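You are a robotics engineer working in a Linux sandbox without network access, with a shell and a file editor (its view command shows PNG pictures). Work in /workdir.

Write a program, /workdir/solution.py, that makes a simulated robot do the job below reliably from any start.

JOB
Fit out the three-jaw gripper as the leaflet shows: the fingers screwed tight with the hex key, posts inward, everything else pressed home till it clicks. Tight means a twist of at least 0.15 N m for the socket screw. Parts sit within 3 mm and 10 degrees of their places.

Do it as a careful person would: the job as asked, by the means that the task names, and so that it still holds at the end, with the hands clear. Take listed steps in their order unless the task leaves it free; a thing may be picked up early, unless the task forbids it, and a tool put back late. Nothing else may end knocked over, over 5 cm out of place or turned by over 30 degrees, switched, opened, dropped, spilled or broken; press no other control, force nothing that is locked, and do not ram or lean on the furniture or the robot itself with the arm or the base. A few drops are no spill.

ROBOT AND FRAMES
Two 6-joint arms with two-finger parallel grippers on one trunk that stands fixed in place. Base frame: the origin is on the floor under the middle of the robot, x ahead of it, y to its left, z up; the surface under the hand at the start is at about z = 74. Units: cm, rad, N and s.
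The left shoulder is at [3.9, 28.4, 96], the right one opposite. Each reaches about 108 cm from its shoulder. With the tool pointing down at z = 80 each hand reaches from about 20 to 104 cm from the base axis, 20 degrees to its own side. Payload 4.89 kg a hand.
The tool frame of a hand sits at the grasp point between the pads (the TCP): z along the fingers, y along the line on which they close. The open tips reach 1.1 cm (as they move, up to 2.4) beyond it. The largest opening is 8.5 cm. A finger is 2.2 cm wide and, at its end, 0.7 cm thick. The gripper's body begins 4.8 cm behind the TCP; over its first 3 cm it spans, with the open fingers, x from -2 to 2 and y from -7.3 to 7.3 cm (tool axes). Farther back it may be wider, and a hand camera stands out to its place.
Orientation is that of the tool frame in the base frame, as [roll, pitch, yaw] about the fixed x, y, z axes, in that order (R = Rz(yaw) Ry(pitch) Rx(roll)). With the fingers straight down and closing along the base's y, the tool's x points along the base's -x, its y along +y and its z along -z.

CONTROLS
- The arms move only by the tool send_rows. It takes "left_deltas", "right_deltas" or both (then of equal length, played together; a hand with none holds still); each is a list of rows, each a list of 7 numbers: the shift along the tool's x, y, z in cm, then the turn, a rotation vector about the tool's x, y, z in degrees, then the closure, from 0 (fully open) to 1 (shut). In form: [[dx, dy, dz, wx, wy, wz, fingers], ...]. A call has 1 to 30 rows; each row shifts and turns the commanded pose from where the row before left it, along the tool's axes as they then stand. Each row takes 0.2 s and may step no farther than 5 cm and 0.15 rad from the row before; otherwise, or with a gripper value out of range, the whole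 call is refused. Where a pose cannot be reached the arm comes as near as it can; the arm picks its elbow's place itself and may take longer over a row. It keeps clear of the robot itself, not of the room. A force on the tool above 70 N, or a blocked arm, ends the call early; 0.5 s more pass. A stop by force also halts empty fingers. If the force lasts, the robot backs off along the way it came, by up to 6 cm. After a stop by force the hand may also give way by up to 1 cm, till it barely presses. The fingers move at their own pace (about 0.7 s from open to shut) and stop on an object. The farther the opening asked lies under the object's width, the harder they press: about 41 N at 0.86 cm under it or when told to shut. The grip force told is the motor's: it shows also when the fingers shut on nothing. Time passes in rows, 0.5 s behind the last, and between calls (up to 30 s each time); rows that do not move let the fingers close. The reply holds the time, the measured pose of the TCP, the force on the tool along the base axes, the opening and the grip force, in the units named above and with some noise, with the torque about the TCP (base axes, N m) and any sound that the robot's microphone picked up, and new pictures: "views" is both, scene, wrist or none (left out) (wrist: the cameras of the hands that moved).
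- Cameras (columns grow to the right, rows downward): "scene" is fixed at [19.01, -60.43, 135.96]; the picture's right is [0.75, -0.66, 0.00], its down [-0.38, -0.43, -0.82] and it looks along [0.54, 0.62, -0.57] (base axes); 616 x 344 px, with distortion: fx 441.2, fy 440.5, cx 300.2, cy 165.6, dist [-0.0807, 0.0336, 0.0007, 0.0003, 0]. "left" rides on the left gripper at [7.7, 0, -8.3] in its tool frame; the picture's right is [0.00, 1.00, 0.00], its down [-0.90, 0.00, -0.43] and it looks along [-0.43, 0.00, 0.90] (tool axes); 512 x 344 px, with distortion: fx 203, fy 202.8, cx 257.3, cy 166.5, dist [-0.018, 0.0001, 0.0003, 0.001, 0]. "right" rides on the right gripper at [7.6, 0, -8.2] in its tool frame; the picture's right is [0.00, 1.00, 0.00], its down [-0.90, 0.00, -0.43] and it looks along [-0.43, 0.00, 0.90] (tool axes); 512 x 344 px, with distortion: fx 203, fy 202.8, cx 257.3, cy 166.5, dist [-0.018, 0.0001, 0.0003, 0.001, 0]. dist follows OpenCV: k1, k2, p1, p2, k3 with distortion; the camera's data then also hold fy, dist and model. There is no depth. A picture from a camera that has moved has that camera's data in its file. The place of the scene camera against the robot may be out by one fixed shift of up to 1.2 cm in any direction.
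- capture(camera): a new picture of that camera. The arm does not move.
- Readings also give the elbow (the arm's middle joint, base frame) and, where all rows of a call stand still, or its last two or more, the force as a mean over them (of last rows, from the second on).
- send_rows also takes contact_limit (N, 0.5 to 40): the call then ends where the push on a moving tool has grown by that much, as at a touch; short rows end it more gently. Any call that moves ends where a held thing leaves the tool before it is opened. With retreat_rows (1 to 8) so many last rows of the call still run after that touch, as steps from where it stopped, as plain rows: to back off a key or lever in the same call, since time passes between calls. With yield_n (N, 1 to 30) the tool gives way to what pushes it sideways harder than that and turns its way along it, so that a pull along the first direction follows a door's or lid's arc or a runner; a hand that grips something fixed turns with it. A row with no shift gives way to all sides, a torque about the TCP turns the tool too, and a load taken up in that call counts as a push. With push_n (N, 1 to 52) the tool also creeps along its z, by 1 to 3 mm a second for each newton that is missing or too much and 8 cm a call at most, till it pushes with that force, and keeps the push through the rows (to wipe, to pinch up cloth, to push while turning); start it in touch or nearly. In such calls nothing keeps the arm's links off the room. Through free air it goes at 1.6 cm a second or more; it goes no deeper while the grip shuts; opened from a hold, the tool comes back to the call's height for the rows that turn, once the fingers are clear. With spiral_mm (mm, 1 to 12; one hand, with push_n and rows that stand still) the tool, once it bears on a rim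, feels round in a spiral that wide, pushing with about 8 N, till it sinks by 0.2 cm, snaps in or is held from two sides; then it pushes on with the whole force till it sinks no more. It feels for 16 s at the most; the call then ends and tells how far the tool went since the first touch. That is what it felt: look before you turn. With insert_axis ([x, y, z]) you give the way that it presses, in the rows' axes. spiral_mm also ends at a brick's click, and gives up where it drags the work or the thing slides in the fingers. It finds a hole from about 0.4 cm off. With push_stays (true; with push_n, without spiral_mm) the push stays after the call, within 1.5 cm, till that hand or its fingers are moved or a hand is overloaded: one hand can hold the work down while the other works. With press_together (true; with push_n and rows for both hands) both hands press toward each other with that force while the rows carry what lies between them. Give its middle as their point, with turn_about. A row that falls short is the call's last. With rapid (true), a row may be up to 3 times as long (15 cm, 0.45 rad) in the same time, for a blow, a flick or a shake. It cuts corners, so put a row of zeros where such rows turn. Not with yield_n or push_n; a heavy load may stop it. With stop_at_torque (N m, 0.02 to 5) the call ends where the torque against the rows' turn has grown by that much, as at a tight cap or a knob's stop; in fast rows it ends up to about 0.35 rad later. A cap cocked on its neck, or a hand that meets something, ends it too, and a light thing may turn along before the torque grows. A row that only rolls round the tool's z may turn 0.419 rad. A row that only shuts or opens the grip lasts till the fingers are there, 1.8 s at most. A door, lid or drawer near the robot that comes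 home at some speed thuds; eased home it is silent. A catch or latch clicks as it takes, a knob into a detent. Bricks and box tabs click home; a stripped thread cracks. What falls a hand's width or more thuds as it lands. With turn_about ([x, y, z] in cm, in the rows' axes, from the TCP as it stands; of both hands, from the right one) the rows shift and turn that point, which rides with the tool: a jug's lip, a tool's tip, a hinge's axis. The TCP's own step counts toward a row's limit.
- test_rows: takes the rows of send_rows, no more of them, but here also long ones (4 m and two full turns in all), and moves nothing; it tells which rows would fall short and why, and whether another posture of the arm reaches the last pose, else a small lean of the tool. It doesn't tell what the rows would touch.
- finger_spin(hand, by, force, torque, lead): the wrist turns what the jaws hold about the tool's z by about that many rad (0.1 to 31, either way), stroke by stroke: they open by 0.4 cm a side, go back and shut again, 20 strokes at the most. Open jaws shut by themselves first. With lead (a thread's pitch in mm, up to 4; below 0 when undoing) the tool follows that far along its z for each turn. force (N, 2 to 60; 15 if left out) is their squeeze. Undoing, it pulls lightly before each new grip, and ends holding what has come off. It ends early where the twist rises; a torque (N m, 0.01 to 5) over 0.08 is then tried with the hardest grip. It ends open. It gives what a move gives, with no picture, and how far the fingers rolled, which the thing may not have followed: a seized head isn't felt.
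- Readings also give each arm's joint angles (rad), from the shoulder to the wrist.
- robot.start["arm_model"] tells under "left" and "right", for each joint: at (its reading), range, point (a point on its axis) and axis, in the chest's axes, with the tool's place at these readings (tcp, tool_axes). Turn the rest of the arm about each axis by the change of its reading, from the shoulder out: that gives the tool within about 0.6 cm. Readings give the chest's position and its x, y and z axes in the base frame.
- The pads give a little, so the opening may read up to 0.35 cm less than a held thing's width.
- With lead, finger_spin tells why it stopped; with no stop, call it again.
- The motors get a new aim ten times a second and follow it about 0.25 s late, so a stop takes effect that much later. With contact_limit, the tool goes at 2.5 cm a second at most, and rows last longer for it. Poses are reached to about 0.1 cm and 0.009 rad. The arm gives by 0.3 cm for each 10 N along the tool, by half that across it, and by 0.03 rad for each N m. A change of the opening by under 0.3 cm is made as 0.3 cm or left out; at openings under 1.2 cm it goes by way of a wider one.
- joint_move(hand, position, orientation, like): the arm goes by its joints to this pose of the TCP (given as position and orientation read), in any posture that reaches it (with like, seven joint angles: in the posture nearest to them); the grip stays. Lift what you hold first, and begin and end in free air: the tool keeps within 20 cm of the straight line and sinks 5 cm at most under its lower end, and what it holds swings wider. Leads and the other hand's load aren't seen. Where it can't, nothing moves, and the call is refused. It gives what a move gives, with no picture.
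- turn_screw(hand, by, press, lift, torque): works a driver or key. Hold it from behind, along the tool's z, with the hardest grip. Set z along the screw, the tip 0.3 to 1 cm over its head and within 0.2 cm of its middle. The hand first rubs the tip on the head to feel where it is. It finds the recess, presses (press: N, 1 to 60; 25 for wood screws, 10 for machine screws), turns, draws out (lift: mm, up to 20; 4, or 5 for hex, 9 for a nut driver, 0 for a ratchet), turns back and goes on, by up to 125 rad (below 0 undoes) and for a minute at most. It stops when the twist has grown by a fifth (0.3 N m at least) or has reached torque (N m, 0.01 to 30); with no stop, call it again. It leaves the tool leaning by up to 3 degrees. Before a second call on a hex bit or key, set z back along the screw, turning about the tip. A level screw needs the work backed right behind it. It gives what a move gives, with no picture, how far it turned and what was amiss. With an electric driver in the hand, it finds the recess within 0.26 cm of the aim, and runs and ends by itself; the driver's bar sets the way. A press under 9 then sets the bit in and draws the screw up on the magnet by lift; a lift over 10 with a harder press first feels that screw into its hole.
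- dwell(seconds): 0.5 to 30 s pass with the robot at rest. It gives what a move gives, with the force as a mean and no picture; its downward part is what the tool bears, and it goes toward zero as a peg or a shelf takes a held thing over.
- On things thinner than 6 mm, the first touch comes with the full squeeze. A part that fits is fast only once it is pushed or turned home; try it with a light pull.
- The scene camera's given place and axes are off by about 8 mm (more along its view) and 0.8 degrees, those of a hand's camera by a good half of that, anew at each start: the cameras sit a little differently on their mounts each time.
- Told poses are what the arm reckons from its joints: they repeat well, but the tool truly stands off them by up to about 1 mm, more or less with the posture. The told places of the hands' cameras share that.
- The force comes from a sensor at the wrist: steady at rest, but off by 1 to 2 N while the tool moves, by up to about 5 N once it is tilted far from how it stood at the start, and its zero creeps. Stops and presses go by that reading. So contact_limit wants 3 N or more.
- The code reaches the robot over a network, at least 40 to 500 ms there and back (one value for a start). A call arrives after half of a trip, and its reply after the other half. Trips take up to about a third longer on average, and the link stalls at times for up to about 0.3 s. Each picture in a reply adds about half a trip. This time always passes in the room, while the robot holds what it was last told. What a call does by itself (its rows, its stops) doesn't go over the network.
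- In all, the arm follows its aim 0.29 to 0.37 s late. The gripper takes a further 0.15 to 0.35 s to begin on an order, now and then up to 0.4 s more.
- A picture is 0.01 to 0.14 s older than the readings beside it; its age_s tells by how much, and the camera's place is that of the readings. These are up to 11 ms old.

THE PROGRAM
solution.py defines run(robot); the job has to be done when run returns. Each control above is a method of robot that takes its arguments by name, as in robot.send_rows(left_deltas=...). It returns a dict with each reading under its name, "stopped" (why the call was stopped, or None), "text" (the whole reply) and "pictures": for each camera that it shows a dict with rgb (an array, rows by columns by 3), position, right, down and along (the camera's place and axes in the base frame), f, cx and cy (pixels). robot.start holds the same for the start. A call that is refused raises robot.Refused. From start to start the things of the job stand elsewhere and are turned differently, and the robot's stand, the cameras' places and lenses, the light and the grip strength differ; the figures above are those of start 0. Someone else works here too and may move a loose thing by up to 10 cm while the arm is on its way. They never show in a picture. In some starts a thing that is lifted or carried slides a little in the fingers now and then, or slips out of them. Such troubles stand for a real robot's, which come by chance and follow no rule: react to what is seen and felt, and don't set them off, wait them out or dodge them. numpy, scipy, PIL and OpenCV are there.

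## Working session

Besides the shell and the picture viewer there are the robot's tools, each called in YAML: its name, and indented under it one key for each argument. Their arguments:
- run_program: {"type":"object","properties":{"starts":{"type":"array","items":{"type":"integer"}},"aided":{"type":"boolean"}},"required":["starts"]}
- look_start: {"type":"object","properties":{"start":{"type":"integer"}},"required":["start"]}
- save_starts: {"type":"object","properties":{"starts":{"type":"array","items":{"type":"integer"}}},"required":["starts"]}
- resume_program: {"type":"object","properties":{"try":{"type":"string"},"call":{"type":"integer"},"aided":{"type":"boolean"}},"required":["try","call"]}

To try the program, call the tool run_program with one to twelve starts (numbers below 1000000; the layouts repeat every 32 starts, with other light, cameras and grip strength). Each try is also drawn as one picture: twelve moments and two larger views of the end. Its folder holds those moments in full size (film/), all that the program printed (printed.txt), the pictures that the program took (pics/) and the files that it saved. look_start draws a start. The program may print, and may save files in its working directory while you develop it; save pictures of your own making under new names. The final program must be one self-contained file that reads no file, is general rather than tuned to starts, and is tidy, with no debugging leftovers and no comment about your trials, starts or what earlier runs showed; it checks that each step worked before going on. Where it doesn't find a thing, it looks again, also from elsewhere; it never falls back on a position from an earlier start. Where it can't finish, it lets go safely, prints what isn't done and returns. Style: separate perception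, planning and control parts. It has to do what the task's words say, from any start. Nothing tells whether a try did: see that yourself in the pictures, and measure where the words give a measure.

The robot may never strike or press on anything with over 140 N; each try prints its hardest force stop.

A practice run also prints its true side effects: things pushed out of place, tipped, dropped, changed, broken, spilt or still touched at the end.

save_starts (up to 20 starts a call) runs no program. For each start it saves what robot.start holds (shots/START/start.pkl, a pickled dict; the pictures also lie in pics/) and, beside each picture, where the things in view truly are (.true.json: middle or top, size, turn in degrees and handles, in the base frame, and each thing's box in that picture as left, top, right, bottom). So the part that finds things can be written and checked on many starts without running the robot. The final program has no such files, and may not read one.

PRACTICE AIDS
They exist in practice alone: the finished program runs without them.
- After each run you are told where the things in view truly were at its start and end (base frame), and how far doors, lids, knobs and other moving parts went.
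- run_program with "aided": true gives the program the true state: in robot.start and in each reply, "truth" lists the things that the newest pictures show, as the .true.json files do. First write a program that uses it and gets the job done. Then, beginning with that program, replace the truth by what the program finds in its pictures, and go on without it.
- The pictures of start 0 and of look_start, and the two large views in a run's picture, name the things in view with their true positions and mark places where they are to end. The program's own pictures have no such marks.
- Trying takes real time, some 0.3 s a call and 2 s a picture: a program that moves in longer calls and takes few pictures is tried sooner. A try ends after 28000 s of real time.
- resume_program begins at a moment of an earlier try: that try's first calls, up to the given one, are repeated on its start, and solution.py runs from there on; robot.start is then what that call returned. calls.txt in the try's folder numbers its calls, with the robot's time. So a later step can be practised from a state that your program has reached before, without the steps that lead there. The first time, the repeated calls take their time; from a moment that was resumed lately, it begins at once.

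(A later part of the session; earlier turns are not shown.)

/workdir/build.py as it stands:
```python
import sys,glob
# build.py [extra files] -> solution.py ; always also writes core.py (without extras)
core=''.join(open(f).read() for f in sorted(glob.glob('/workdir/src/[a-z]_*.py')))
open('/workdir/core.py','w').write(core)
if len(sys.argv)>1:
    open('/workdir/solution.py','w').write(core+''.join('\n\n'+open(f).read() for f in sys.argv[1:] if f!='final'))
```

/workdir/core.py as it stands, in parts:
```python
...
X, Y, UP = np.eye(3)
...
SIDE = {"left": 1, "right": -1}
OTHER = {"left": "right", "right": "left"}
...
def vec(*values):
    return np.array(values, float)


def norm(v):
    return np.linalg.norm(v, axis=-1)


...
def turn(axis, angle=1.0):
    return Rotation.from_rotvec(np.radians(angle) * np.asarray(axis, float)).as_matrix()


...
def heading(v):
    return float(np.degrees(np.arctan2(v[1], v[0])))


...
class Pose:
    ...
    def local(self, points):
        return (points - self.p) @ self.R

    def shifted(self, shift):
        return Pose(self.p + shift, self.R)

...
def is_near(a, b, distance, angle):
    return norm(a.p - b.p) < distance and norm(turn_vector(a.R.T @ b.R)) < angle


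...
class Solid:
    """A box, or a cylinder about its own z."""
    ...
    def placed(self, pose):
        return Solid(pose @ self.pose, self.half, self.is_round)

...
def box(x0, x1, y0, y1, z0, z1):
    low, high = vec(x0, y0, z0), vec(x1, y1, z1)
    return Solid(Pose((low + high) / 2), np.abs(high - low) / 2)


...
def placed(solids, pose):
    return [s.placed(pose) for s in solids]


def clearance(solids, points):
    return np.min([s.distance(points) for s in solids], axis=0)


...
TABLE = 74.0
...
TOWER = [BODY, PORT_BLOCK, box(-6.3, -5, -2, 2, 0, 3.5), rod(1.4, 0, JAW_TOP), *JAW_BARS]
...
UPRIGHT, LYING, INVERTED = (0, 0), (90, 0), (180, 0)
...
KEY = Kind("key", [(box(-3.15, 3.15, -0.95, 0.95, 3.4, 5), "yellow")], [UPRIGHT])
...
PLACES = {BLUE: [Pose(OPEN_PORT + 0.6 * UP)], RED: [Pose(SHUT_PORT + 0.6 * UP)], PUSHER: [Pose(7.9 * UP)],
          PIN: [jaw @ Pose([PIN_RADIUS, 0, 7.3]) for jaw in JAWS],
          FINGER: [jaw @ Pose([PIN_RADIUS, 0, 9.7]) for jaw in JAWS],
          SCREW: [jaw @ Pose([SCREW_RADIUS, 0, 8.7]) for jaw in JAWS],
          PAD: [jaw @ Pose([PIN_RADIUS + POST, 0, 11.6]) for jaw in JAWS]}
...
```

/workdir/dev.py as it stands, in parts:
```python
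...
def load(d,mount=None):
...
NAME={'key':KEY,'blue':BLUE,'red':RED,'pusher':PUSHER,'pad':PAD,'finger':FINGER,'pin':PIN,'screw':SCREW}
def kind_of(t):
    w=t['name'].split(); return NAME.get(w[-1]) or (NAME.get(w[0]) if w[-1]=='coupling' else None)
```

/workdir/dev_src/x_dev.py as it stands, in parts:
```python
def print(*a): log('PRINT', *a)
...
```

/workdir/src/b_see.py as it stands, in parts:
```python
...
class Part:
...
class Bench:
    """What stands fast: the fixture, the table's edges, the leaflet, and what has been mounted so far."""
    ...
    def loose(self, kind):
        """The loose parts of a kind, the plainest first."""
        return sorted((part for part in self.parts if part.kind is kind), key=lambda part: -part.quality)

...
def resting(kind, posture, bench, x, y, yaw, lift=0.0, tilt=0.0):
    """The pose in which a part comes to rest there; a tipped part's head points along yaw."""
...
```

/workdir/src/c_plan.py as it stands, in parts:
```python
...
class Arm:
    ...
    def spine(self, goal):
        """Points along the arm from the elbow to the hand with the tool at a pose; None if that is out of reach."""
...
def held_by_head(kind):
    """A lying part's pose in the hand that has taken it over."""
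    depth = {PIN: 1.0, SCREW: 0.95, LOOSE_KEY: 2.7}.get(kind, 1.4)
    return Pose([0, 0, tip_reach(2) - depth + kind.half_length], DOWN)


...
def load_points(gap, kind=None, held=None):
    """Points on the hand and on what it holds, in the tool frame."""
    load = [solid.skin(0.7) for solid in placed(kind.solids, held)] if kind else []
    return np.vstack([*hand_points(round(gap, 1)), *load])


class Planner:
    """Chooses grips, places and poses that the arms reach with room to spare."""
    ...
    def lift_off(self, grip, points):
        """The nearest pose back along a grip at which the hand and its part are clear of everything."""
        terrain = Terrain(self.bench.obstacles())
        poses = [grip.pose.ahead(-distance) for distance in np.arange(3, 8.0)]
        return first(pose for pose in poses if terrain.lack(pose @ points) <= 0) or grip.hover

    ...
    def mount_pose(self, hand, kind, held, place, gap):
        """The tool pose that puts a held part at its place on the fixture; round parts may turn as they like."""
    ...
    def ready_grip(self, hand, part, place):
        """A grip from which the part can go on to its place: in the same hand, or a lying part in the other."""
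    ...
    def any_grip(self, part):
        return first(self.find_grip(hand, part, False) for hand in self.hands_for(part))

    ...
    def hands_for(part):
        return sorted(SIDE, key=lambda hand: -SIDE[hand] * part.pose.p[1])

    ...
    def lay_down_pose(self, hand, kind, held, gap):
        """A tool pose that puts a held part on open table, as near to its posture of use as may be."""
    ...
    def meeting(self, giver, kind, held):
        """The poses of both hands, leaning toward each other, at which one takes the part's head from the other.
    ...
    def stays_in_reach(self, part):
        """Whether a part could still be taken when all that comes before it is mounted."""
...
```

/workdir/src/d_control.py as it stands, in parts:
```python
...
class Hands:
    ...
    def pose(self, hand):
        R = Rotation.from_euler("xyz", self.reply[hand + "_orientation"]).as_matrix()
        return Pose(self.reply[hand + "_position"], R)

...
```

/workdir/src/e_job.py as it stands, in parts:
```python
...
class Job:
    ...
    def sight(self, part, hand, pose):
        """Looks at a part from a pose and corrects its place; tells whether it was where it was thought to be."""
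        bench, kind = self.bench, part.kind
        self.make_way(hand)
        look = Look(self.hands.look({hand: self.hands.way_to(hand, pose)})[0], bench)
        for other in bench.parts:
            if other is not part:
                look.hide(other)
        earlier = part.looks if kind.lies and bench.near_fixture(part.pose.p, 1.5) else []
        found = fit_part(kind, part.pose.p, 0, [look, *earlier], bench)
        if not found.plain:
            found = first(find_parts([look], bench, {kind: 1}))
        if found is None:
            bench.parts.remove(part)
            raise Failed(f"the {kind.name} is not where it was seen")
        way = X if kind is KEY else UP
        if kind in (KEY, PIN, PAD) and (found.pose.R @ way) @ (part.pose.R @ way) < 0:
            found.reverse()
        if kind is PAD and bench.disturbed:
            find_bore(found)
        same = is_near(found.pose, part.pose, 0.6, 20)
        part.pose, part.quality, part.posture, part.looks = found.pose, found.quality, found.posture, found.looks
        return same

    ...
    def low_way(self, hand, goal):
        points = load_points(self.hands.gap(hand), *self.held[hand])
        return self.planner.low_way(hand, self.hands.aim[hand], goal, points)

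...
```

```bash
cd /workdir && export OMP_NUM_THREADS=1 OPENBLAS_NUM_THREADS=1 && python3 - <<'EOF'
p='src/e_job.py'; s=open(p).read()
s=s.replace('''        way = X if kind is KEY else UP
''','''        way = UP if kind.is_round else X
''').replace('''        same = is_near(found.pose, part.pose, 0.6, 20)
''','''        same = norm(found.pose.p - part.pose.p) < 0.6 and (found.pose.R @ way) @ (part.pose.R @ way) > 0.94
''')
open(p,'w').write(s)
EOF
python3 build.py; cat > t_plan.py <<'EOF'
from dev import *
from multiprocessing import Pool
ALL=pickle.load(open('allp.pkl','rb')); HUB=pickle.load(open('hubs.pkl','rb'))
LEAF=pickle.load(open('leaf.pkl','rb'))
DET=pickle.load(open('det.pkl','rb'))
def scene(n):
    B=Bench.__new__(Bench); h=HUB[n]; h=vec(47.5+5*round((h[0]-47.5)/5),2+5*round((h[1]-2)/5),74)
    B.frame=Pose(h); B.fixtures={k:B.frame for k in SIDE}; B.front,B.back,B.left,B.right=-26.5,25,59.5,-60.5; B.mounted=[]; B.parts=[]; B.disturbed=False
    slab = box(0, 33, -21.5, 21.5, -0.8, 0.3).placed(Pose(R=turn(Y, -55)))
    B.leaflet=placed([slab, box(-0.2, 20, -22, 22, 0, 0.6)], B.frame@Pose([15,0,0]))
    if n in LEAF: B.leaflet=[Solid(Pose(p,R),h) for p,R,h in LEAF[n]]
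    for name,L in ALL.items():
        k=kind_of({'name':name})
        for t in L if k else []:
            if t[0]!=n: continue
            if k.lies:
                p=resting(k,LYING,B,t[1],t[2],t[4]+180)
                if abs(p.p[2]-t[3])>0.15 or abs(t[5]-90)>15: p=Pose(t[1:4],turn(UP,t[4]+180)@turn(Y,t[5]))
            else: p=Pose(t[1:4],turn(UP,t[4]))
            B.parts.append(Part(k,p,0.5,k.postures[0]))
    if n in DET: B.parts=[Part(NAME[k.split()[0]],Pose(p,R),q,NAME[k.split()[0]].postures[0]) for k,p,R,q in DET[n][1]]; B.frame=Pose(*DET[n][0]); B.fixtures={k:B.frame for k in SIDE}
    B.key=(B.loose(KEY) or [Part(KEY,B.frame@Pose([-10,-24,5.5]))])[0]
    return B,Planner(B,pickle.load(open(f'shots/{n}/start.pkl','rb')))
def ways(P,hand,a,b,gap,kind,held):
    w=P.low_way(hand,a,b,load_points(gap,kind,held)); bad=sum(P.arms[hand].spine(q) is None for q in w)
    return [(q@held).p[2]-TABLE for q in w],bad
def one(n):
    B,P=scene(n); t0=time.time(); out=[]; H=[]; M=[]
    for p in list(B.parts):
        if clearance(TOWER,B.frame.local(p.pose.p))<5:
            if P.stays_in_reach(p): continue
            g=P.any_grip(p); d=f'{p.kind.name[:3]}@{B.frame.local(p.pose.p).round(1)[:2]}'
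            B.parts.remove(p)
            if g is None: out.append('EARLY '+d+f' yaw{heading(p.axis):.0f} NO GRIP'); continue
            q=P.lay_down_pose(g.hand,p.kind,g.held,g.opening); l=q@g.held; B.parts.append(Part(p.kind,resting(p.kind,p.posture,B,*l.p[:2],heading(l.R[:,2*p.kind.lies])),.5,p.posture))
            out.append('early '+d+f' lean{np.degrees(np.arccos(-g.pose.R[2,2])):.0f} w{g.width:.1f}+{g.opening-g.width:.1f}')
    for kind,places in PLACES.items():
        for place in places:
            c=[p for p in B.parts if p.kind is kind]
            if not c: out.append(kind.name+' missing'); B.mounted.append(Part(kind,B.frame@place)); continue
            p=c[0]; t1=time.time()
            g=next(filter(None,(P.ready_grip(h,p,place) for h in P.hands_for(p))),None)
            d=f'{kind.name[:3]}@{B.frame.local(p.pose.p).round().astype(int)[:2]}'
            if g is None:
                g=P.any_grip(p); B.parts.remove(p)
                if g is None: out.append(d+' NO GRIP')
                else:
                    q=P.lay_down_pose(g.hand,kind,g.held,g.opening)
                    out.append(d+f' reloc {g.hand[0]} lean{np.degrees(np.arccos(-g.pose.R[2,2])):.0f} w{g.width:.1f}+{g.opening-g.width:.1f}')
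            else:
                B.parts.remove(p); hand,held=g.hand,g.held; at=P.lift_off(g,load_points(g.width,kind,held))
                if kind.lies:
                    try: a,b=P.meeting(hand,kind,held)
                    except Failed: out.append('NO MEETING'); continue
                    h,bad=ways(P,hand,at,a,g.width,kind,held); H+=h; M.append(B.frame.local((a@held).p).round().astype(int).tolist())
                    if bad: out.append(d+f' BADWAY{bad}')
                    hand,held,at=OTHER[hand],held_by_head(kind),b
                home=P.mount_pose(hand,kind,held,place,g.width+1.2)
                if home is None: out.append(d+' NO MOUNT')
                else:
                    h,bad=ways(P,hand,at,home.shifted(2.3*UP),g.width,kind,held); H+=h
                    if bad: out.append(d+f' BADWAY2 {bad}')
            B.mounted.append(Part(kind,B.frame@place))
    return f"{n} {B.frame.p[:2].round()} {time.time()-t0:.0f}s h{np.percentile(H,[25,50,75,98]).round()} meet {M[0]} {M[-1]} "+' | '.join(out)
if __name__=='__main__':
    with Pool(2) as p:
        for o in p.imap(one,map(int,sys.argv[1:])): print(o)
EOF
time python3 t_plan.py $(seq 0 31)
```

```text
0 [73. -3.] 3s h[ 4.  5. 11. 14.] meet [-10, 14, 5] [-15, 8, 4] early pin@[-14.5   0.2] lean0 w1.0+3.1 | early pin@[-7.9  7.5] lean0 w2.7+1.6
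1 [62. -3.] 2s h[ 4.  8. 11. 15.] meet [-15, 8, 5] [-15, 8, 4] blu@[-4 11] reloc l lean0 w1.6+2.2 | scr@[ 9 25] reloc l lean0 w1.3+1.5
2 [48.  2.] 3s h[ 5.  8. 11. 15.] meet [-11, 11, 6] [-12, 5, 7] early pus@[-12.2   5.7] lean0 w3.4+1.6 | early pin@[ 9.4 -4.3] lean0 w1.0+3.1 | early scr@[4.2 9. ] lean0 w1.3+0.5
3 [58.  2.] 4s h[ 5.  7. 10. 14.] meet [-10, 11, 6] [-16, -1, 5] pus@[ -6 -21] reloc r lean24 w3.4+1.6 | fin@[ -6 -12] reloc r lean36 w2.0+1.6
4 [53. -3.] 7s h[ 4.  6. 10. 14.] meet [-10, 14, 5] [-15, 8, 4] early pin@[7.2 6.3] lean0 w1.0+2.9 | fin@[  5 -34] NO GRIP
5 [62.  7.] 2s h[ 5.  7. 11. 14.] meet [-14, -10, 5] [-10, -16, 5] scr@[15 24] reloc l lean1 w2.9+1.7
6 [52.  2.] 6s h[ 4.  7. 10. 15.] meet [-10, -5, 7] [-15, -7, 4] early scr@[-8.1 -6.3] lean12 w2.9+1.2 | early scr@[-0.1  7.4] lean25 w1.3+1.5 | scr@[-19  25] reloc l lean0 w1.3+1.5
7 [47.  2.] 2s h[ 5.  8. 11. 15.] meet [-11, 11, 6] [-12, -9, 7] early pin@[-2.4  8.5] lean24 w1.0+2.4
8 [58. -3.] 4s h[ 4.  7. 11. 14.] meet [-10, 14, 5] [-15, 8, 4] early pin@[-12.3   7.1] lean0 w2.7+1.6 | early pin@[ 4.3 -9.1] lean8 w1.0+2.2 | pin@[15 29] reloc l lean0 w2.7+1.6
9 [48. -3.] 3s h[ 5.  8. 12. 15.] meet [-11, -10, 6] [-12, 14, 6] early scr@[-8.8 -6.7] lean0 w1.3+1.5 | red@[ 9 19] reloc l lean4 w3.6+1.6 | pin@[  1 -11] reloc r lean0 w1.0+1.0
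10 [52.  2.] 3s h[ 4.  6. 10. 15.] meet [-10, 11, 6] [-15, 7, 4] early scr@[3.5 8.7] lean0 w1.3+1.9 | scr@[-1 12] reloc l lean1 w2.9+1.7
11 [48. -3.] 3s h[ 5.  7. 10. 15.] meet [-13, 10, 6] [-12, 8, 8] fin@[ -6 -23] NO GRIP | fin@[-14 -24] NO GRIP | scr@[13 -2] reloc r lean0 w1.3+1.8
12 [62. -3.] 4s h[ 5.  7. 11. 14.] meet [-11, 14, 5] [-15, -8, 4] early red@[-1.5 10.2] lean8 w3.6+1.6 | early scr@[ 6.7 -3.1] lean14 w1.3+1.3 | scr@[10 -5] reloc r lean0 w1.3+1.5
13 [48. -3.] 3s h[ 4.  7. 12. 15.] meet [-11, 14, 5] [-10, 16, 6] early red@[-1.6 10.5] lean0 w3.6+1.6 | early scr@[-13.7   6.7] lean0 w1.3+2.0 | pin@[ 9 25] reloc l lean0 w1.0+1.6
14 [58. -3.] 4s h[ 4.  8. 10. 15.] meet [-11, 14, 5] [-15, 12, 4] fin@[ -3 -28] reloc r lean0 w5.2+1.6 | fin@[ -9 -25] NO GRIP | scr@[11  2] reloc r lean12 w1.3+2.9 | pad@[ 19 -25] reloc r lean24 w1.8+1.6
15 [52.  2.] 4s h[ 5.  8. 11. 15.] meet [-15, 7, 5] [-14, -13, 4] early scr@[2.4 7.3] lean14 w2.9+1.8 | pin@[-21  30] reloc l lean12 w1.0+2.2
16 [52.  2.] 4s h[ 4.  6. 11. 15.] meet [-15, 7, 5] [-15, -9, 5] early scr@[ 7.7 -2.5] lean24 w1.3+2.9 | red@[-6 26] reloc l lean0 w3.6+1.8 | fin@[ -5 -17] reloc r lean36 w2.0+1.6
17 [68.  2.] 3s h[ 5.  8. 11. 14.] meet [-14, -13, 5] [-15, -7, 4] early pus@[9.  2.5] lean0 w2.4+1.0 | early red@[-3.9 10.3] lean0 w3.6+1.6 | scr@[ -6 -13] reloc r lean1 w2.9+1.7
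18 [78. 12.] 4s h[ 4.  7. 11. 16.] meet [-15, -11, 5] [-15, -13, 4] early scr@[7.2 5.9] lean0 w0.8+3.4 | pus@[ 9 -1] reloc l lean0 w2.4+1.6 | pin@[ 9 12] reloc l lean0 w1.0+1.6 | pin@[-7 11] reloc l lean0 w1.0+1.6 | fin@[  7 -30] reloc r lean0 w2.0+1.6 | scr@[11  5] reloc l lean0 w1.3+0.9 | scr@[-20  16] reloc l lean0 w1.3+1.5
19 [53. -3.] 3s h[ 4.  6. 10. 14.] meet [-11, 14, 5] [-15, 8, 4] early red@[2.  8.8] lean0 w1.6+1.0 | pin@[-4 20] reloc l lean0 w1.0+2.8 | scr@[-6 12] reloc l lean1 w2.9+1.7
20 [53.  2.] 3s h[ 4.  6. 10. 15.] meet [-10, 11, 6] [-15, -7, 4] early pin@[ 1.2 -8.6] lean24 w1.0+2.4 | early scr@[ 9.4 -2.4] lean1 w2.9+1.1 | fin@[-15  -3] reloc r lean8 w2.0+1.7
21 [53.  2.] 8s h[ 4.  6. 10. 15.] meet [-10, -13, 6] [-15, -7, 4] early pin@[-4.5  9.7] lean0 w1.0+1.6 | early scr@[ 1.4 -8.1] lean24 w1.3+2.9 | fin@[-20 -20] NO GRIP
22 [48.  2.] 2s h[ 7.  9. 11. 15.] meet [-10, 11, 6] [-12, -9, 7] early pin@[ 9.6 -1.3] lean0 w1.0+1.6
23 [58.  2.] 2s h[ 5.  8. 11. 15.] meet [-14, -13, 5] [-15, 7, 4] early pin@[-14.7   2.6] lean0 w2.7+1.6
24 [72. -3.] 2s h[ 4.  7. 11. 14.] meet [-14, 12, 5] [-15, 8, 5] pin@[-6 12] reloc l lean0 w1.0+2.5
25 [52. -3.] 3s h[ 5.  8. 11. 16.] meet [-11, 10, 6] [-14, 12, 4] early scr@[-0.7 10.4] lean0 w1.3+1.5 | scr@[17 26] reloc l lean1 w2.9+1.7
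26 [62. -3.] 3s h[ 4.  5. 10. 15.] meet [-10, 14, 5] [-15, 8, 4] early pin@[ 0.4 11. ] lean0 w2.7+1.6 | fin@[10  5] reloc l lean0 w5.2+1.6 | scr@[19 31] reloc l lean0 w1.3+2.1
27 [52. -3.] 3s h[ 4.  6. 11. 16.] meet [-11, 14, 5] [-15, 8, 4] early pin@[ 4.8 -8.6] lean8 w1.0+1.7 | early pin@[-14.7   6.1] lean0 w2.7+1.6 | early pad@[10.3  0.6] lean0 w1.8+1.6 | scr@[ 8 29] reloc l lean1 w2.9+1.7
28 [48. -3.] 3s h[ 4.  7. 11. 15.] meet [-11, 14, 5] [-10, 16, 6] early pus@[ 1.8 10.1] lean0 w2.4+2.9 | fin@[ -2 -14] reloc r lean8 w2.0+1.7 | scr@[10 -5] reloc r lean0 w1.3+1.5 | scr@[-23  19] BADWAY6
29 [47.  2.] 4s h[ 6. 10. 13. 15.] meet [-10, 11, 6] [-12, 9, 7] early scr@[2.6 7.1] lean12 w2.9+1.7 | red@[-6 28] reloc l lean4 w3.6+1.6
30 [52. -3.] 3s h[ 4.  8. 11. 15.] meet [-10, 14, 5] [-15, 8, 4] early pin@[8.7 0.1] lean0 w1.0+1.6 | pin@[11  8] reloc l lean0 w1.0+1.6
31 [52. -3.] 2s h[ 5.  7. 11. 15.] meet [-16, 2, 5] [-15, 8, 4] scr@[ 5 11] reloc l lean0 w1.3+1.5
real	0m55.006s
user	1m46.673s
sys	0m1.547s
```

```bash
cd /workdir && ls && wc -l src/*.py && cat build.py && cat t_plan.py
```

```text
allp.pkl
build.py
core.py
core_v1.py
crop.py
det.pkl
dev.py
dev_src
dump.py
geo.py
hubs.pkl
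leaf.pkl
lg.py
lib0.py
lib1.py
lint.py
log.txt
mkstate.py
mos.py
o1.txt
o2.txt
pics
runs
shots
solution.py
src
src_v1
start0
stats.py
summ.py
t1.py
t_amb.py
t_cal.py
t_close.py
t_close2.py
t_col.py
t_dbg.py
t_det.py
t_drop.py
t_fix.py
t_hard.py
t_hold.py
t_key.py
t_keyreach.py
t_map.py
t_mkdet.py
t_ov.py
t_pin.py
t_pin2.py
t_pin3.py
t_plan.py
t_s.py
t_show.py
t_tip.py
t_why.py
tri.py
up.py
v
  288 src/a_base.py
  627 src/b_see.py
  412 src/c_plan.py
  116 src/d_control.py
  519 src/e_job.py
 1962 total
import sys,glob
# build.py [extra files] -> solution.py ; always also writes core.py (without extras)
core=''.join(open(f).read() for f in sorted(glob.glob('/workdir/src/[a-z]_*.py')))
open('/workdir/core.py','w').write(core)
if len(sys.argv)>1:
    open('/workdir/solution.py','w').write(core+''.join('\n\n'+open(f).read() for f in sys.argv[1:] if f!='final'))
from dev import *
from multiprocessing import Pool
ALL=pickle.load(open('allp.pkl','rb')); HUB=pickle.load(open('hubs.pkl','rb'))
LEAF=pickle.load(open('leaf.pkl','rb'))
DET=pickle.load(open('det.pkl','rb'))
def scene(n):
    B=Bench.__new__(Bench); h=HUB[n]; h=vec(47.5+5*round((h[0]-47.5)/5),2+5*round((h[1]-2)/5),74)
    B.frame=Pose(h); B.fixtures={k:B.frame for k in SIDE}; B.front,B.back,B.left,B.right=-26.5,25,59.5,-60.5; B.mounted=[]; B.parts=[]; B.disturbed=False
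    slab = box(0, 33, -21.5, 21.5, -0.8, 0.3).placed(Pose(R=turn(Y, -55)))
    B.leaflet=placed([slab, box(-0.2, 20, -22, 22, 0, 0.6)], B.frame@Pose([15,0,0]))
    if n in LEAF: B.leaflet=[Solid(Pose(p,R),h) for p,R,h in LEAF[n]]
    for name,L in ALL.items():
        k=kind_of({'name':name})
        for t in L if k else []:
            if t[0]!=n: continue
            if k.lies:
                p=resting(k,LYING,B,t[1],t[2],t[4]+180)
                if abs(p.p[2]-t[3])>0.15 or abs(t[5]-90)>15: p=Pose(t[1:4],turn(UP,t[4]+180)@turn(Y,t[5]))
            else: p=Pose(t[1:4],turn(UP,t[4]))
            B.parts.append(Part(k,p,0.5,k.postures[0]))
    if n in DET: B.parts=[Part(NAME[k.split()[0]],Pose(p,R),q,NAME[k.split()[0]].postures[0]) for k,p,R,q in DET[n][1]]; B.frame=Pose(*DET[n][0]); B.fixtures={k:B.frame for k in SIDE}
    B.key=(B.loose(KEY) or [Part(KEY,B.frame@Pose([-10,-24,5.5]))])[0]
    return B,Planner(B,pickle.load(open(f'shots/{n}/start.pkl','rb')))
def ways(P,hand,a,b,gap,kind,held):
    w=P.low_way(hand,a,b,load_points(gap,kind,held)); bad=sum(P.arms[hand].spine(q) is None for q in w)
    return [(q@held).p[2]-TABLE for q in w],bad
def one(n):
    B,P=scene(n); t0=time.time(); out=[]; H=[]; M=[]
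    for p in list(B.parts):
        if clearance(TOWER,B.frame.local(p.pose.p))<5:
            if P.stays_in_reach(p): continue
            g=P.any_grip(p); d=f'{p.kind.name[:3]}@{B.frame.local(p.pose.p).round(1)[:2]}'
            B.parts.remove(p)
            if g is None: out.append('EARLY '+d+f' yaw{heading(p.axis):.0f} NO GRIP'); continue
            q=P.lay_down_pose(g.hand,p.kind,g.held,g.opening); l=q@g.held; B.parts.append(Part(p.kind,resting(p.kind,p.posture,B,*l.p[:2],heading(l.R[:,2*p.kind.lies])),.5,p.posture))
            out.append('early '+d+f' lean{np.degrees(np.arccos(-g.pose.R[2,2])):.0f} w{g.width:.1f}+{g.opening-g.width:.1f}')
    for kind,places in PLACES.items():
        for place in places:
            c=[p for p in B.parts if p.kind is kind]
            if not c: out.append(kind.name+' missing'); B.mounted.append(Part(kind,B.frame@place)); continue
            p=c[0]; t1=time.time()
            g=next(filter(None,(P.ready_grip(h,p,place) for h in P.hands_for(p))),None)
            d=f'{kind.name[:3]}@{B.frame.local(p.pose.p).round().astype(int)[:2]}'
            if g is None:
                g=P.any_grip(p); B.parts.remove(p)
                if g is None: out.append(d+' NO GRIP')
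                else:
                    q=P.lay_down_pose(g.hand,kind,g.held,g.opening)
                    out.append(d+f' reloc {g.hand[0]} lean{np.degrees(np.arccos(-g.pose.R[2,2])):.0f} w{g.width:.1f}+{g.opening-g.width:.1f}')
            else:
                B.parts.remove(p); hand,held=g.hand,g.held; at=P.lift_off(g,load_points(g.width,kind,held))
                if kind.lies:
                    try: a,b=P.meeting(hand,kind,held)
                    except Failed: out.append('NO MEETING'); continue
                    h,bad=ways(P,hand,at,a,g.width,kind,held); H+=h; M.append(B.frame.local((a@held).p).round().astype(int).tolist())
                    if bad: out.append(d+f' BADWAY{bad}')
                    hand,held,at=OTHER[hand],held_by_head(kind),b
                home=P.mount_pose(hand,kind,held,place,g.width+1.2)
                if home is None: out.append(d+' NO MOUNT')
                else:
                    h,bad=ways(P,hand,at,home.shifted(2.3*UP),g.width,kind,held); H+=h
                    if bad: out.append(d+f' BADWAY2 {bad}')
            B.mounted.append(Part(kind,B.frame@place))
    return f"{n} {B.frame.p[:2].round()} {time.time()-t0:.0f}s h{np.percentile(H,[25,50,75,98]).round()} meet {M[0]} {M[-1]} "+' | '.join(out)
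if __name__=='__main__':
    with Pool(2) as p:
        for o in p.imap(one,map(int,sys.argv[1:])): print(o)
```

```bash
cd /workdir && cat src/a_base.py
```

```text
"""Fits out the three-jaw gripper as its leaflet shows.

Lengths are in cm, angles in degrees, forces in N. The parts of this file:
geometry and models, perception, planning, control, and the job itself.
"""
import itertools
from contextlib import suppress
from dataclasses import dataclass, field
from functools import cache

import cv2
import numpy as np
from scipy import ndimage
from scipy.optimize import least_squares
from scipy.spatial.transform import Rotation

# ======================================================================
# Geometry
# ======================================================================

X, Y, UP = np.eye(3)
DOWN = np.diag([-1.0, 1.0, -1.0])
SIDE = {"left": 1, "right": -1}
OTHER = {"left": "right", "right": "left"}


class Failed(Exception):
    """A step that did not work."""


def vec(*values):
    return np.array(values, float)


def norm(v):
    return np.linalg.norm(v, axis=-1)


def unit(v):
    return v / (norm(v)[..., None] + 1e-12)


def wrap(angle):
    return (angle + 180) % 360 - 180


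def turn(axis, angle=1.0):
    return Rotation.from_rotvec(np.radians(angle) * np.asarray(axis, float)).as_matrix()


def turn_vector(R):
    return np.degrees(Rotation.from_matrix(R).as_rotvec())


def swing(a, b):
    """The turn vector that takes one direction to another by the shortest way."""
    return unit(np.cross(a, b)) * np.degrees(np.arccos(np.clip(a @ b, -1, 1)))


def tilt_of(v):
    return np.degrees(np.arccos(np.clip(v[..., 2], -1, 1)))


def heading(v):
    return float(np.degrees(np.arctan2(v[1], v[0])))


def towards(angle):
    return turn(UP, angle)[:, 0]


def tool(yaw=0.0, pitch=0.0, roll=0.0):
    """Fingers down, the camera looking along yaw; pitch swings the fingers that way."""
    return turn(UP, yaw) @ turn(Y, -pitch) @ turn(X, roll) @ DOWN


class Pose:
    def __init__(self, p=(0, 0, 0), R=None):
        self.p = np.array(p, float)
        self.R = np.eye(3) if R is None else R

    def __matmul__(self, other):
        if isinstance(other, Pose):
            return Pose(self.R @ other.p + self.p, self.R @ other.R)
        return np.asarray(other, float) @ self.R.T + self.p

    def inverse(self):
        return Pose(-self.p @ self.R, self.R.T)

    def local(self, points):
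        return (points - self.p) @ self.R

    def shifted(self, shift):
        return Pose(self.p + shift, self.R)

    def ahead(self, distance):
        return self.shifted(self.R[:, 2] * distance)

    def at_height(self, z):
        return Pose([*self.p[:2], z], self.R)


def is_near(a, b, distance, angle):
    return norm(a.p - b.p) < distance and norm(turn_vector(a.R.T @ b.R)) < angle


def ring(radius, z, count, centre=(0, 0)):
    a = np.arange(count) * 2 * np.pi / count
    return np.c_[centre[0] + radius * np.cos(a), centre[1] + radius * np.sin(a), np.full(count, z)]


class Solid:
    """A box, or a cylinder about its own z."""

    def __init__(self, pose, half, is_round=False):
        self.pose, self.half, self.is_round = pose, np.array(half, float), is_round

    def placed(self, pose):
        return Solid(pose @ self.pose, self.half, self.is_round)

    def distance(self, points):
        q = np.abs(self.pose.local(points))
        if self.is_round:
            d = np.stack([np.hypot(q[..., 0], q[..., 1]), q[..., 2]], -1) - self.half[1:]
        else:
            d = q - self.half
        return norm(np.maximum(d, 0)) + np.minimum(d.max(-1), 0)

    def face(self, way):
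        """The flat face that looks most nearly this way; None if that is a cylinder's round side."""
        local = way @ self.pose.R
        axis = np.eye(3)[np.abs(local).argmax()]
        if self.is_round and not axis[2]:
            return None
        return Solid(self.pose @ Pose(axis * self.half * np.sign(local)), self.half * (1 - axis), self.is_round)

    def corners(self):
        if self.is_round:
            return self.pose @ (np.vstack([ring(1, -1, 24), ring(1, 1, 24)]) * self.half)
        return self.pose @ (np.array(list(itertools.product((-1, 1), repeat=3))) * self.half)

    def skin(self, spacing):
        """Points all over the surface."""
        ticks = [np.linspace(-1, 1, int(np.ceil(2 * h / spacing)) + 1) for h in self.half]
        q = np.stack(np.meshgrid(*ticks), -1).reshape(-1, 3)
        q = q[np.abs(q).max(1) == 1]
        if self.is_round:
            q[:, :2] = unit(q[:, :2]) * np.abs(q[:, :2]).max(1, keepdims=True)
        return self.pose @ (q * self.half)


def box(x0, x1, y0, y1, z0, z1):
    low, high = vec(x0, y0, z0), vec(x1, y1, z1)
    return Solid(Pose((low + high) / 2), np.abs(high - low) / 2)


def rod(radius, z0, z1, x=0.0, y=0.0):
    return Solid(Pose([x, y, (z0 + z1) / 2]), [radius, radius, abs(z1 - z0) / 2], True)


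def placed(solids, pose):
    return [s.placed(pose) for s in solids]


def clearance(solids, points):
    return np.min([s.distance(points) for s in solids], axis=0)


# ======================================================================
# Models: the fixture (origin on the table under its hub), the parts and the hand
# ======================================================================

TABLE = 74.0
JAWS = [Pose(R=turn(UP, angle)) for angle in (0, 120, 240)]
JAW_TOP, PORT_TOP, PLATE_TOP = 7.4, 4.0, 0.8
PIN_RADIUS, SCREW_RADIUS = 4.5, 6.1
OPEN_PORT, SHUT_PORT = vec(-7.93, 2.4, PORT_TOP), vec(-7.93, -2.4, PORT_TOP)

PLATE = box(-10.5, 7.2, -8, 8, 0, PLATE_TOP)
TRAYS = [box(-2.7, 5.7, 15.1, 27.9, 0, 1.6), box(-11.3, -7.7, 19.15, 28.35, 0, 1.3)]
BODY = rod(6.2, 0, 6.0)
PORT_BLOCK = box(-10.2, -6.2, -4.8, 4.8, 0, PORT_TOP)
JAW_BARS = [box(1.8, 7.2, -1.1, 1.1, 6.0, JAW_TOP).placed(jaw) for jaw in JAWS]
TOWER = [BODY, PORT_BLOCK, box(-6.3, -5, -2, 2, 0, 3.5), rod(1.4, 0, JAW_TOP), *JAW_BARS]
NOOK = box(-6.2, -4.4, -4.6, 4.6, 0, 1.2)
BOLTS = [rod(0.6, 0, 1.2, x, y) for x in (-9.3, 6) for y in (-6.9, 6.9)]
SOCKETS = [rod(0.25, 1.1, 1.2, *bolt.pose.p[:2]) for bolt in BOLTS]
FIXTURE = [PLATE, *TRAYS, *TOWER]

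TRAY_HOLES = [rod(0.7, 1.5, 1.6, 1.5 + x, 21.5 + y) for x in (-2.2, 2.2) for y in (-4.2, 0, 4.2)] + [
    rod(0.7, 1.2, 1.3, -9.5, 23.75 + y) for y in (-2.76, 2.76)]


# A posture is how far a part's z is tipped from the vertical, and how the part is turned about that z.
UPRIGHT, LYING, INVERTED = (0, 0), (90, 0), (180, 0)


def attitude(posture):
    return turn(Y, posture[0]) @ turn(UP, posture[1])


@dataclass(eq=False)
class Kind:
    """A part's shape about its middle, with z up as it is mounted."""
    name: str
    pieces: list            # (solid, material), stacked along z; a solid without thickness is a hole's mouth
    postures: list          # the ways it comes to rest; it can be put to use from the first

    @property
    def lies(self):
        return self.postures[0] != UPRIGHT

    @property
    def solids(self):
        return [solid for solid, _ in self.pieces if solid.half[2] > 0]

    @property
    def is_round(self):
        return all(solid.is_round for solid in self.solids)

    @property
    def half_length(self):
        return max(s.pose.p[2] + s.half[2] for s in self.solids)

    def radius(self, z):
        return np.max([s.half[1] * (np.abs(z - s.pose.p[2]) <= s.half[2] + 1e-6) for s in self.solids], axis=0)

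    def tipped(self, up):
        """How far it is from the posture in which it is of use, given the vertical in its own frame."""
        if self.lies and self.is_round:
            return np.abs(tilt_of(up) - 90)
        return tilt_of(np.abs(up) @ attitude(self.postures[0]).T if self.lies else up)

    def centre(self, material=None):
        """The centre of its volume, or of its pieces of one material."""
        solids = [solid for solid, made_of in self.pieces if material in (None, made_of)]
        volumes = [solid.half.prod() * (np.pi / 4 if solid.is_round else 1) for solid in solids]
        return np.average([solid.pose.p for solid in solids], axis=0, weights=volumes)


def coupling(colour):
    return Kind(colour + " coupling", [(rod(0.5, -1.8, -0.6), "steel"), (rod(0.8, -0.6, 0.2), "steel"),
                                       (rod(0.8, 0.2, 1.8), colour)], [LYING, INVERTED, UPRIGHT])


POST, SCREW_HOLE, BAR_TOP = -1.7, 1.6, -1.15
BLUE, RED = coupling("blue"), coupling("red")
PUSHER = Kind("pusher", [(rod(0.8, -1.7, -0.5), "amber"), (rod(1.2, -0.5, 1.7), "amber")], [LYING, INVERTED, UPRIGHT])
PIN = Kind("pin", [(rod(0.5, -1.35, 1.35), "steel")], [LYING, UPRIGHT])
SCREW = Kind("screw", [(rod(0.39, -1.45, 0.65), "black"), (rod(0.65, 0.65, 1.45), "black")], [LYING, INVERTED])
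PAD = Kind("pad", [(rod(0.9, -0.95, 0.95), "amber")], [UPRIGHT, LYING])
FINGER = Kind("finger", [(box(-2.6, 2.6, -1, 1, -2.3, BAR_TOP), "steel"),
                         (rod(0.5, BAR_TOP, BAR_TOP), "black"), (rod(0.42, BAR_TOP, BAR_TOP, SCREW_HOLE), "black"),
                         (rod(0.8, BAR_TOP, 1.1, POST), "steel"), (rod(0.5, 1.1, 2.3, POST), "steel")],
              [UPRIGHT, (90, 90), (90, -90), (90, 180)])
KEY = Kind("key", [(box(-3.15, 3.15, -0.95, 0.95, 3.4, 5), "yellow")], [UPRIGHT])
LOOSE_KEY = Kind("loose key", [*KEY.pieces, (rod(0.35, -5, 3.4), "black")], [(90, 90), (70, 0), INVERTED])
HOLDER = Kind("key holder", [(box(-2.8, 2.8, -2.8, 2.8, -2.25, 2.25), "grey")], [UPRIGHT])
KEY_TIP, KEY_HEIGHT = vec(0, 0, -5), 5.5
KEY_STAND = [LOOSE_KEY.solids[1], HOLDER.solids[0].placed(Pose((HOLDER.half_length - KEY_HEIGHT) * UP))]

# Where the parts' middles come to be; a screw's place is where it rests before it is turned.
PLACES = {BLUE: [Pose(OPEN_PORT + 0.6 * UP)], RED: [Pose(SHUT_PORT + 0.6 * UP)], PUSHER: [Pose(7.9 * UP)],
          PIN: [jaw @ Pose([PIN_RADIUS, 0, 7.3]) for jaw in JAWS],
          FINGER: [jaw @ Pose([PIN_RADIUS, 0, 9.7]) for jaw in JAWS],
          SCREW: [jaw @ Pose([SCREW_RADIUS, 0, 8.7]) for jaw in JAWS],
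          PAD: [jaw @ Pose([PIN_RADIUS + POST, 0, 11.6]) for jaw in JAWS]}

FULL_GAP = 8.5
CAMERA_MOUNT = Pose([7.65, 0, -8.25], turn(Y, -25.45) @ turn(UP, 90))


def tip_reach(gap):
    """How far the fingertips stand beyond the TCP."""
    return float(np.interp(gap, [0, 2, 3.4, 6, FULL_GAP], [2.4, 2.4, 2.32, 1.88, 1.1]))


def hand_solids(gap):
    """Four finger pieces, then the linkages, the body and the camera, in the tool frame."""
    tip, face = tip_reach(gap), gap / 2
    fingers, links = [], []
    for s in (1, -1):
        fingers += [box(-1.1, 1.1, s * face, s * (face + 0.75), tip - 3.8, tip),
                    box(-1.1, 1.1, s * (face + 0.6), s * (face + 1.5), tip - 4, tip - 0.7)]
        links += [box(-1.8, 1.8, s * (face + 0.3), s * (face + 3.3), tip - 6.3, tip - 3.8),
                  box(-2, 2, s * 1.5, s * (6.5 + gap / 10), -10, -4.2)]
    return [*fingers, *links, box(-2, 2, -4, 4, -8, -4.8), rod(4.3, -18, -7.8),
            box(4, 11, -2.6, 2.6, -14.5, -7)]
```

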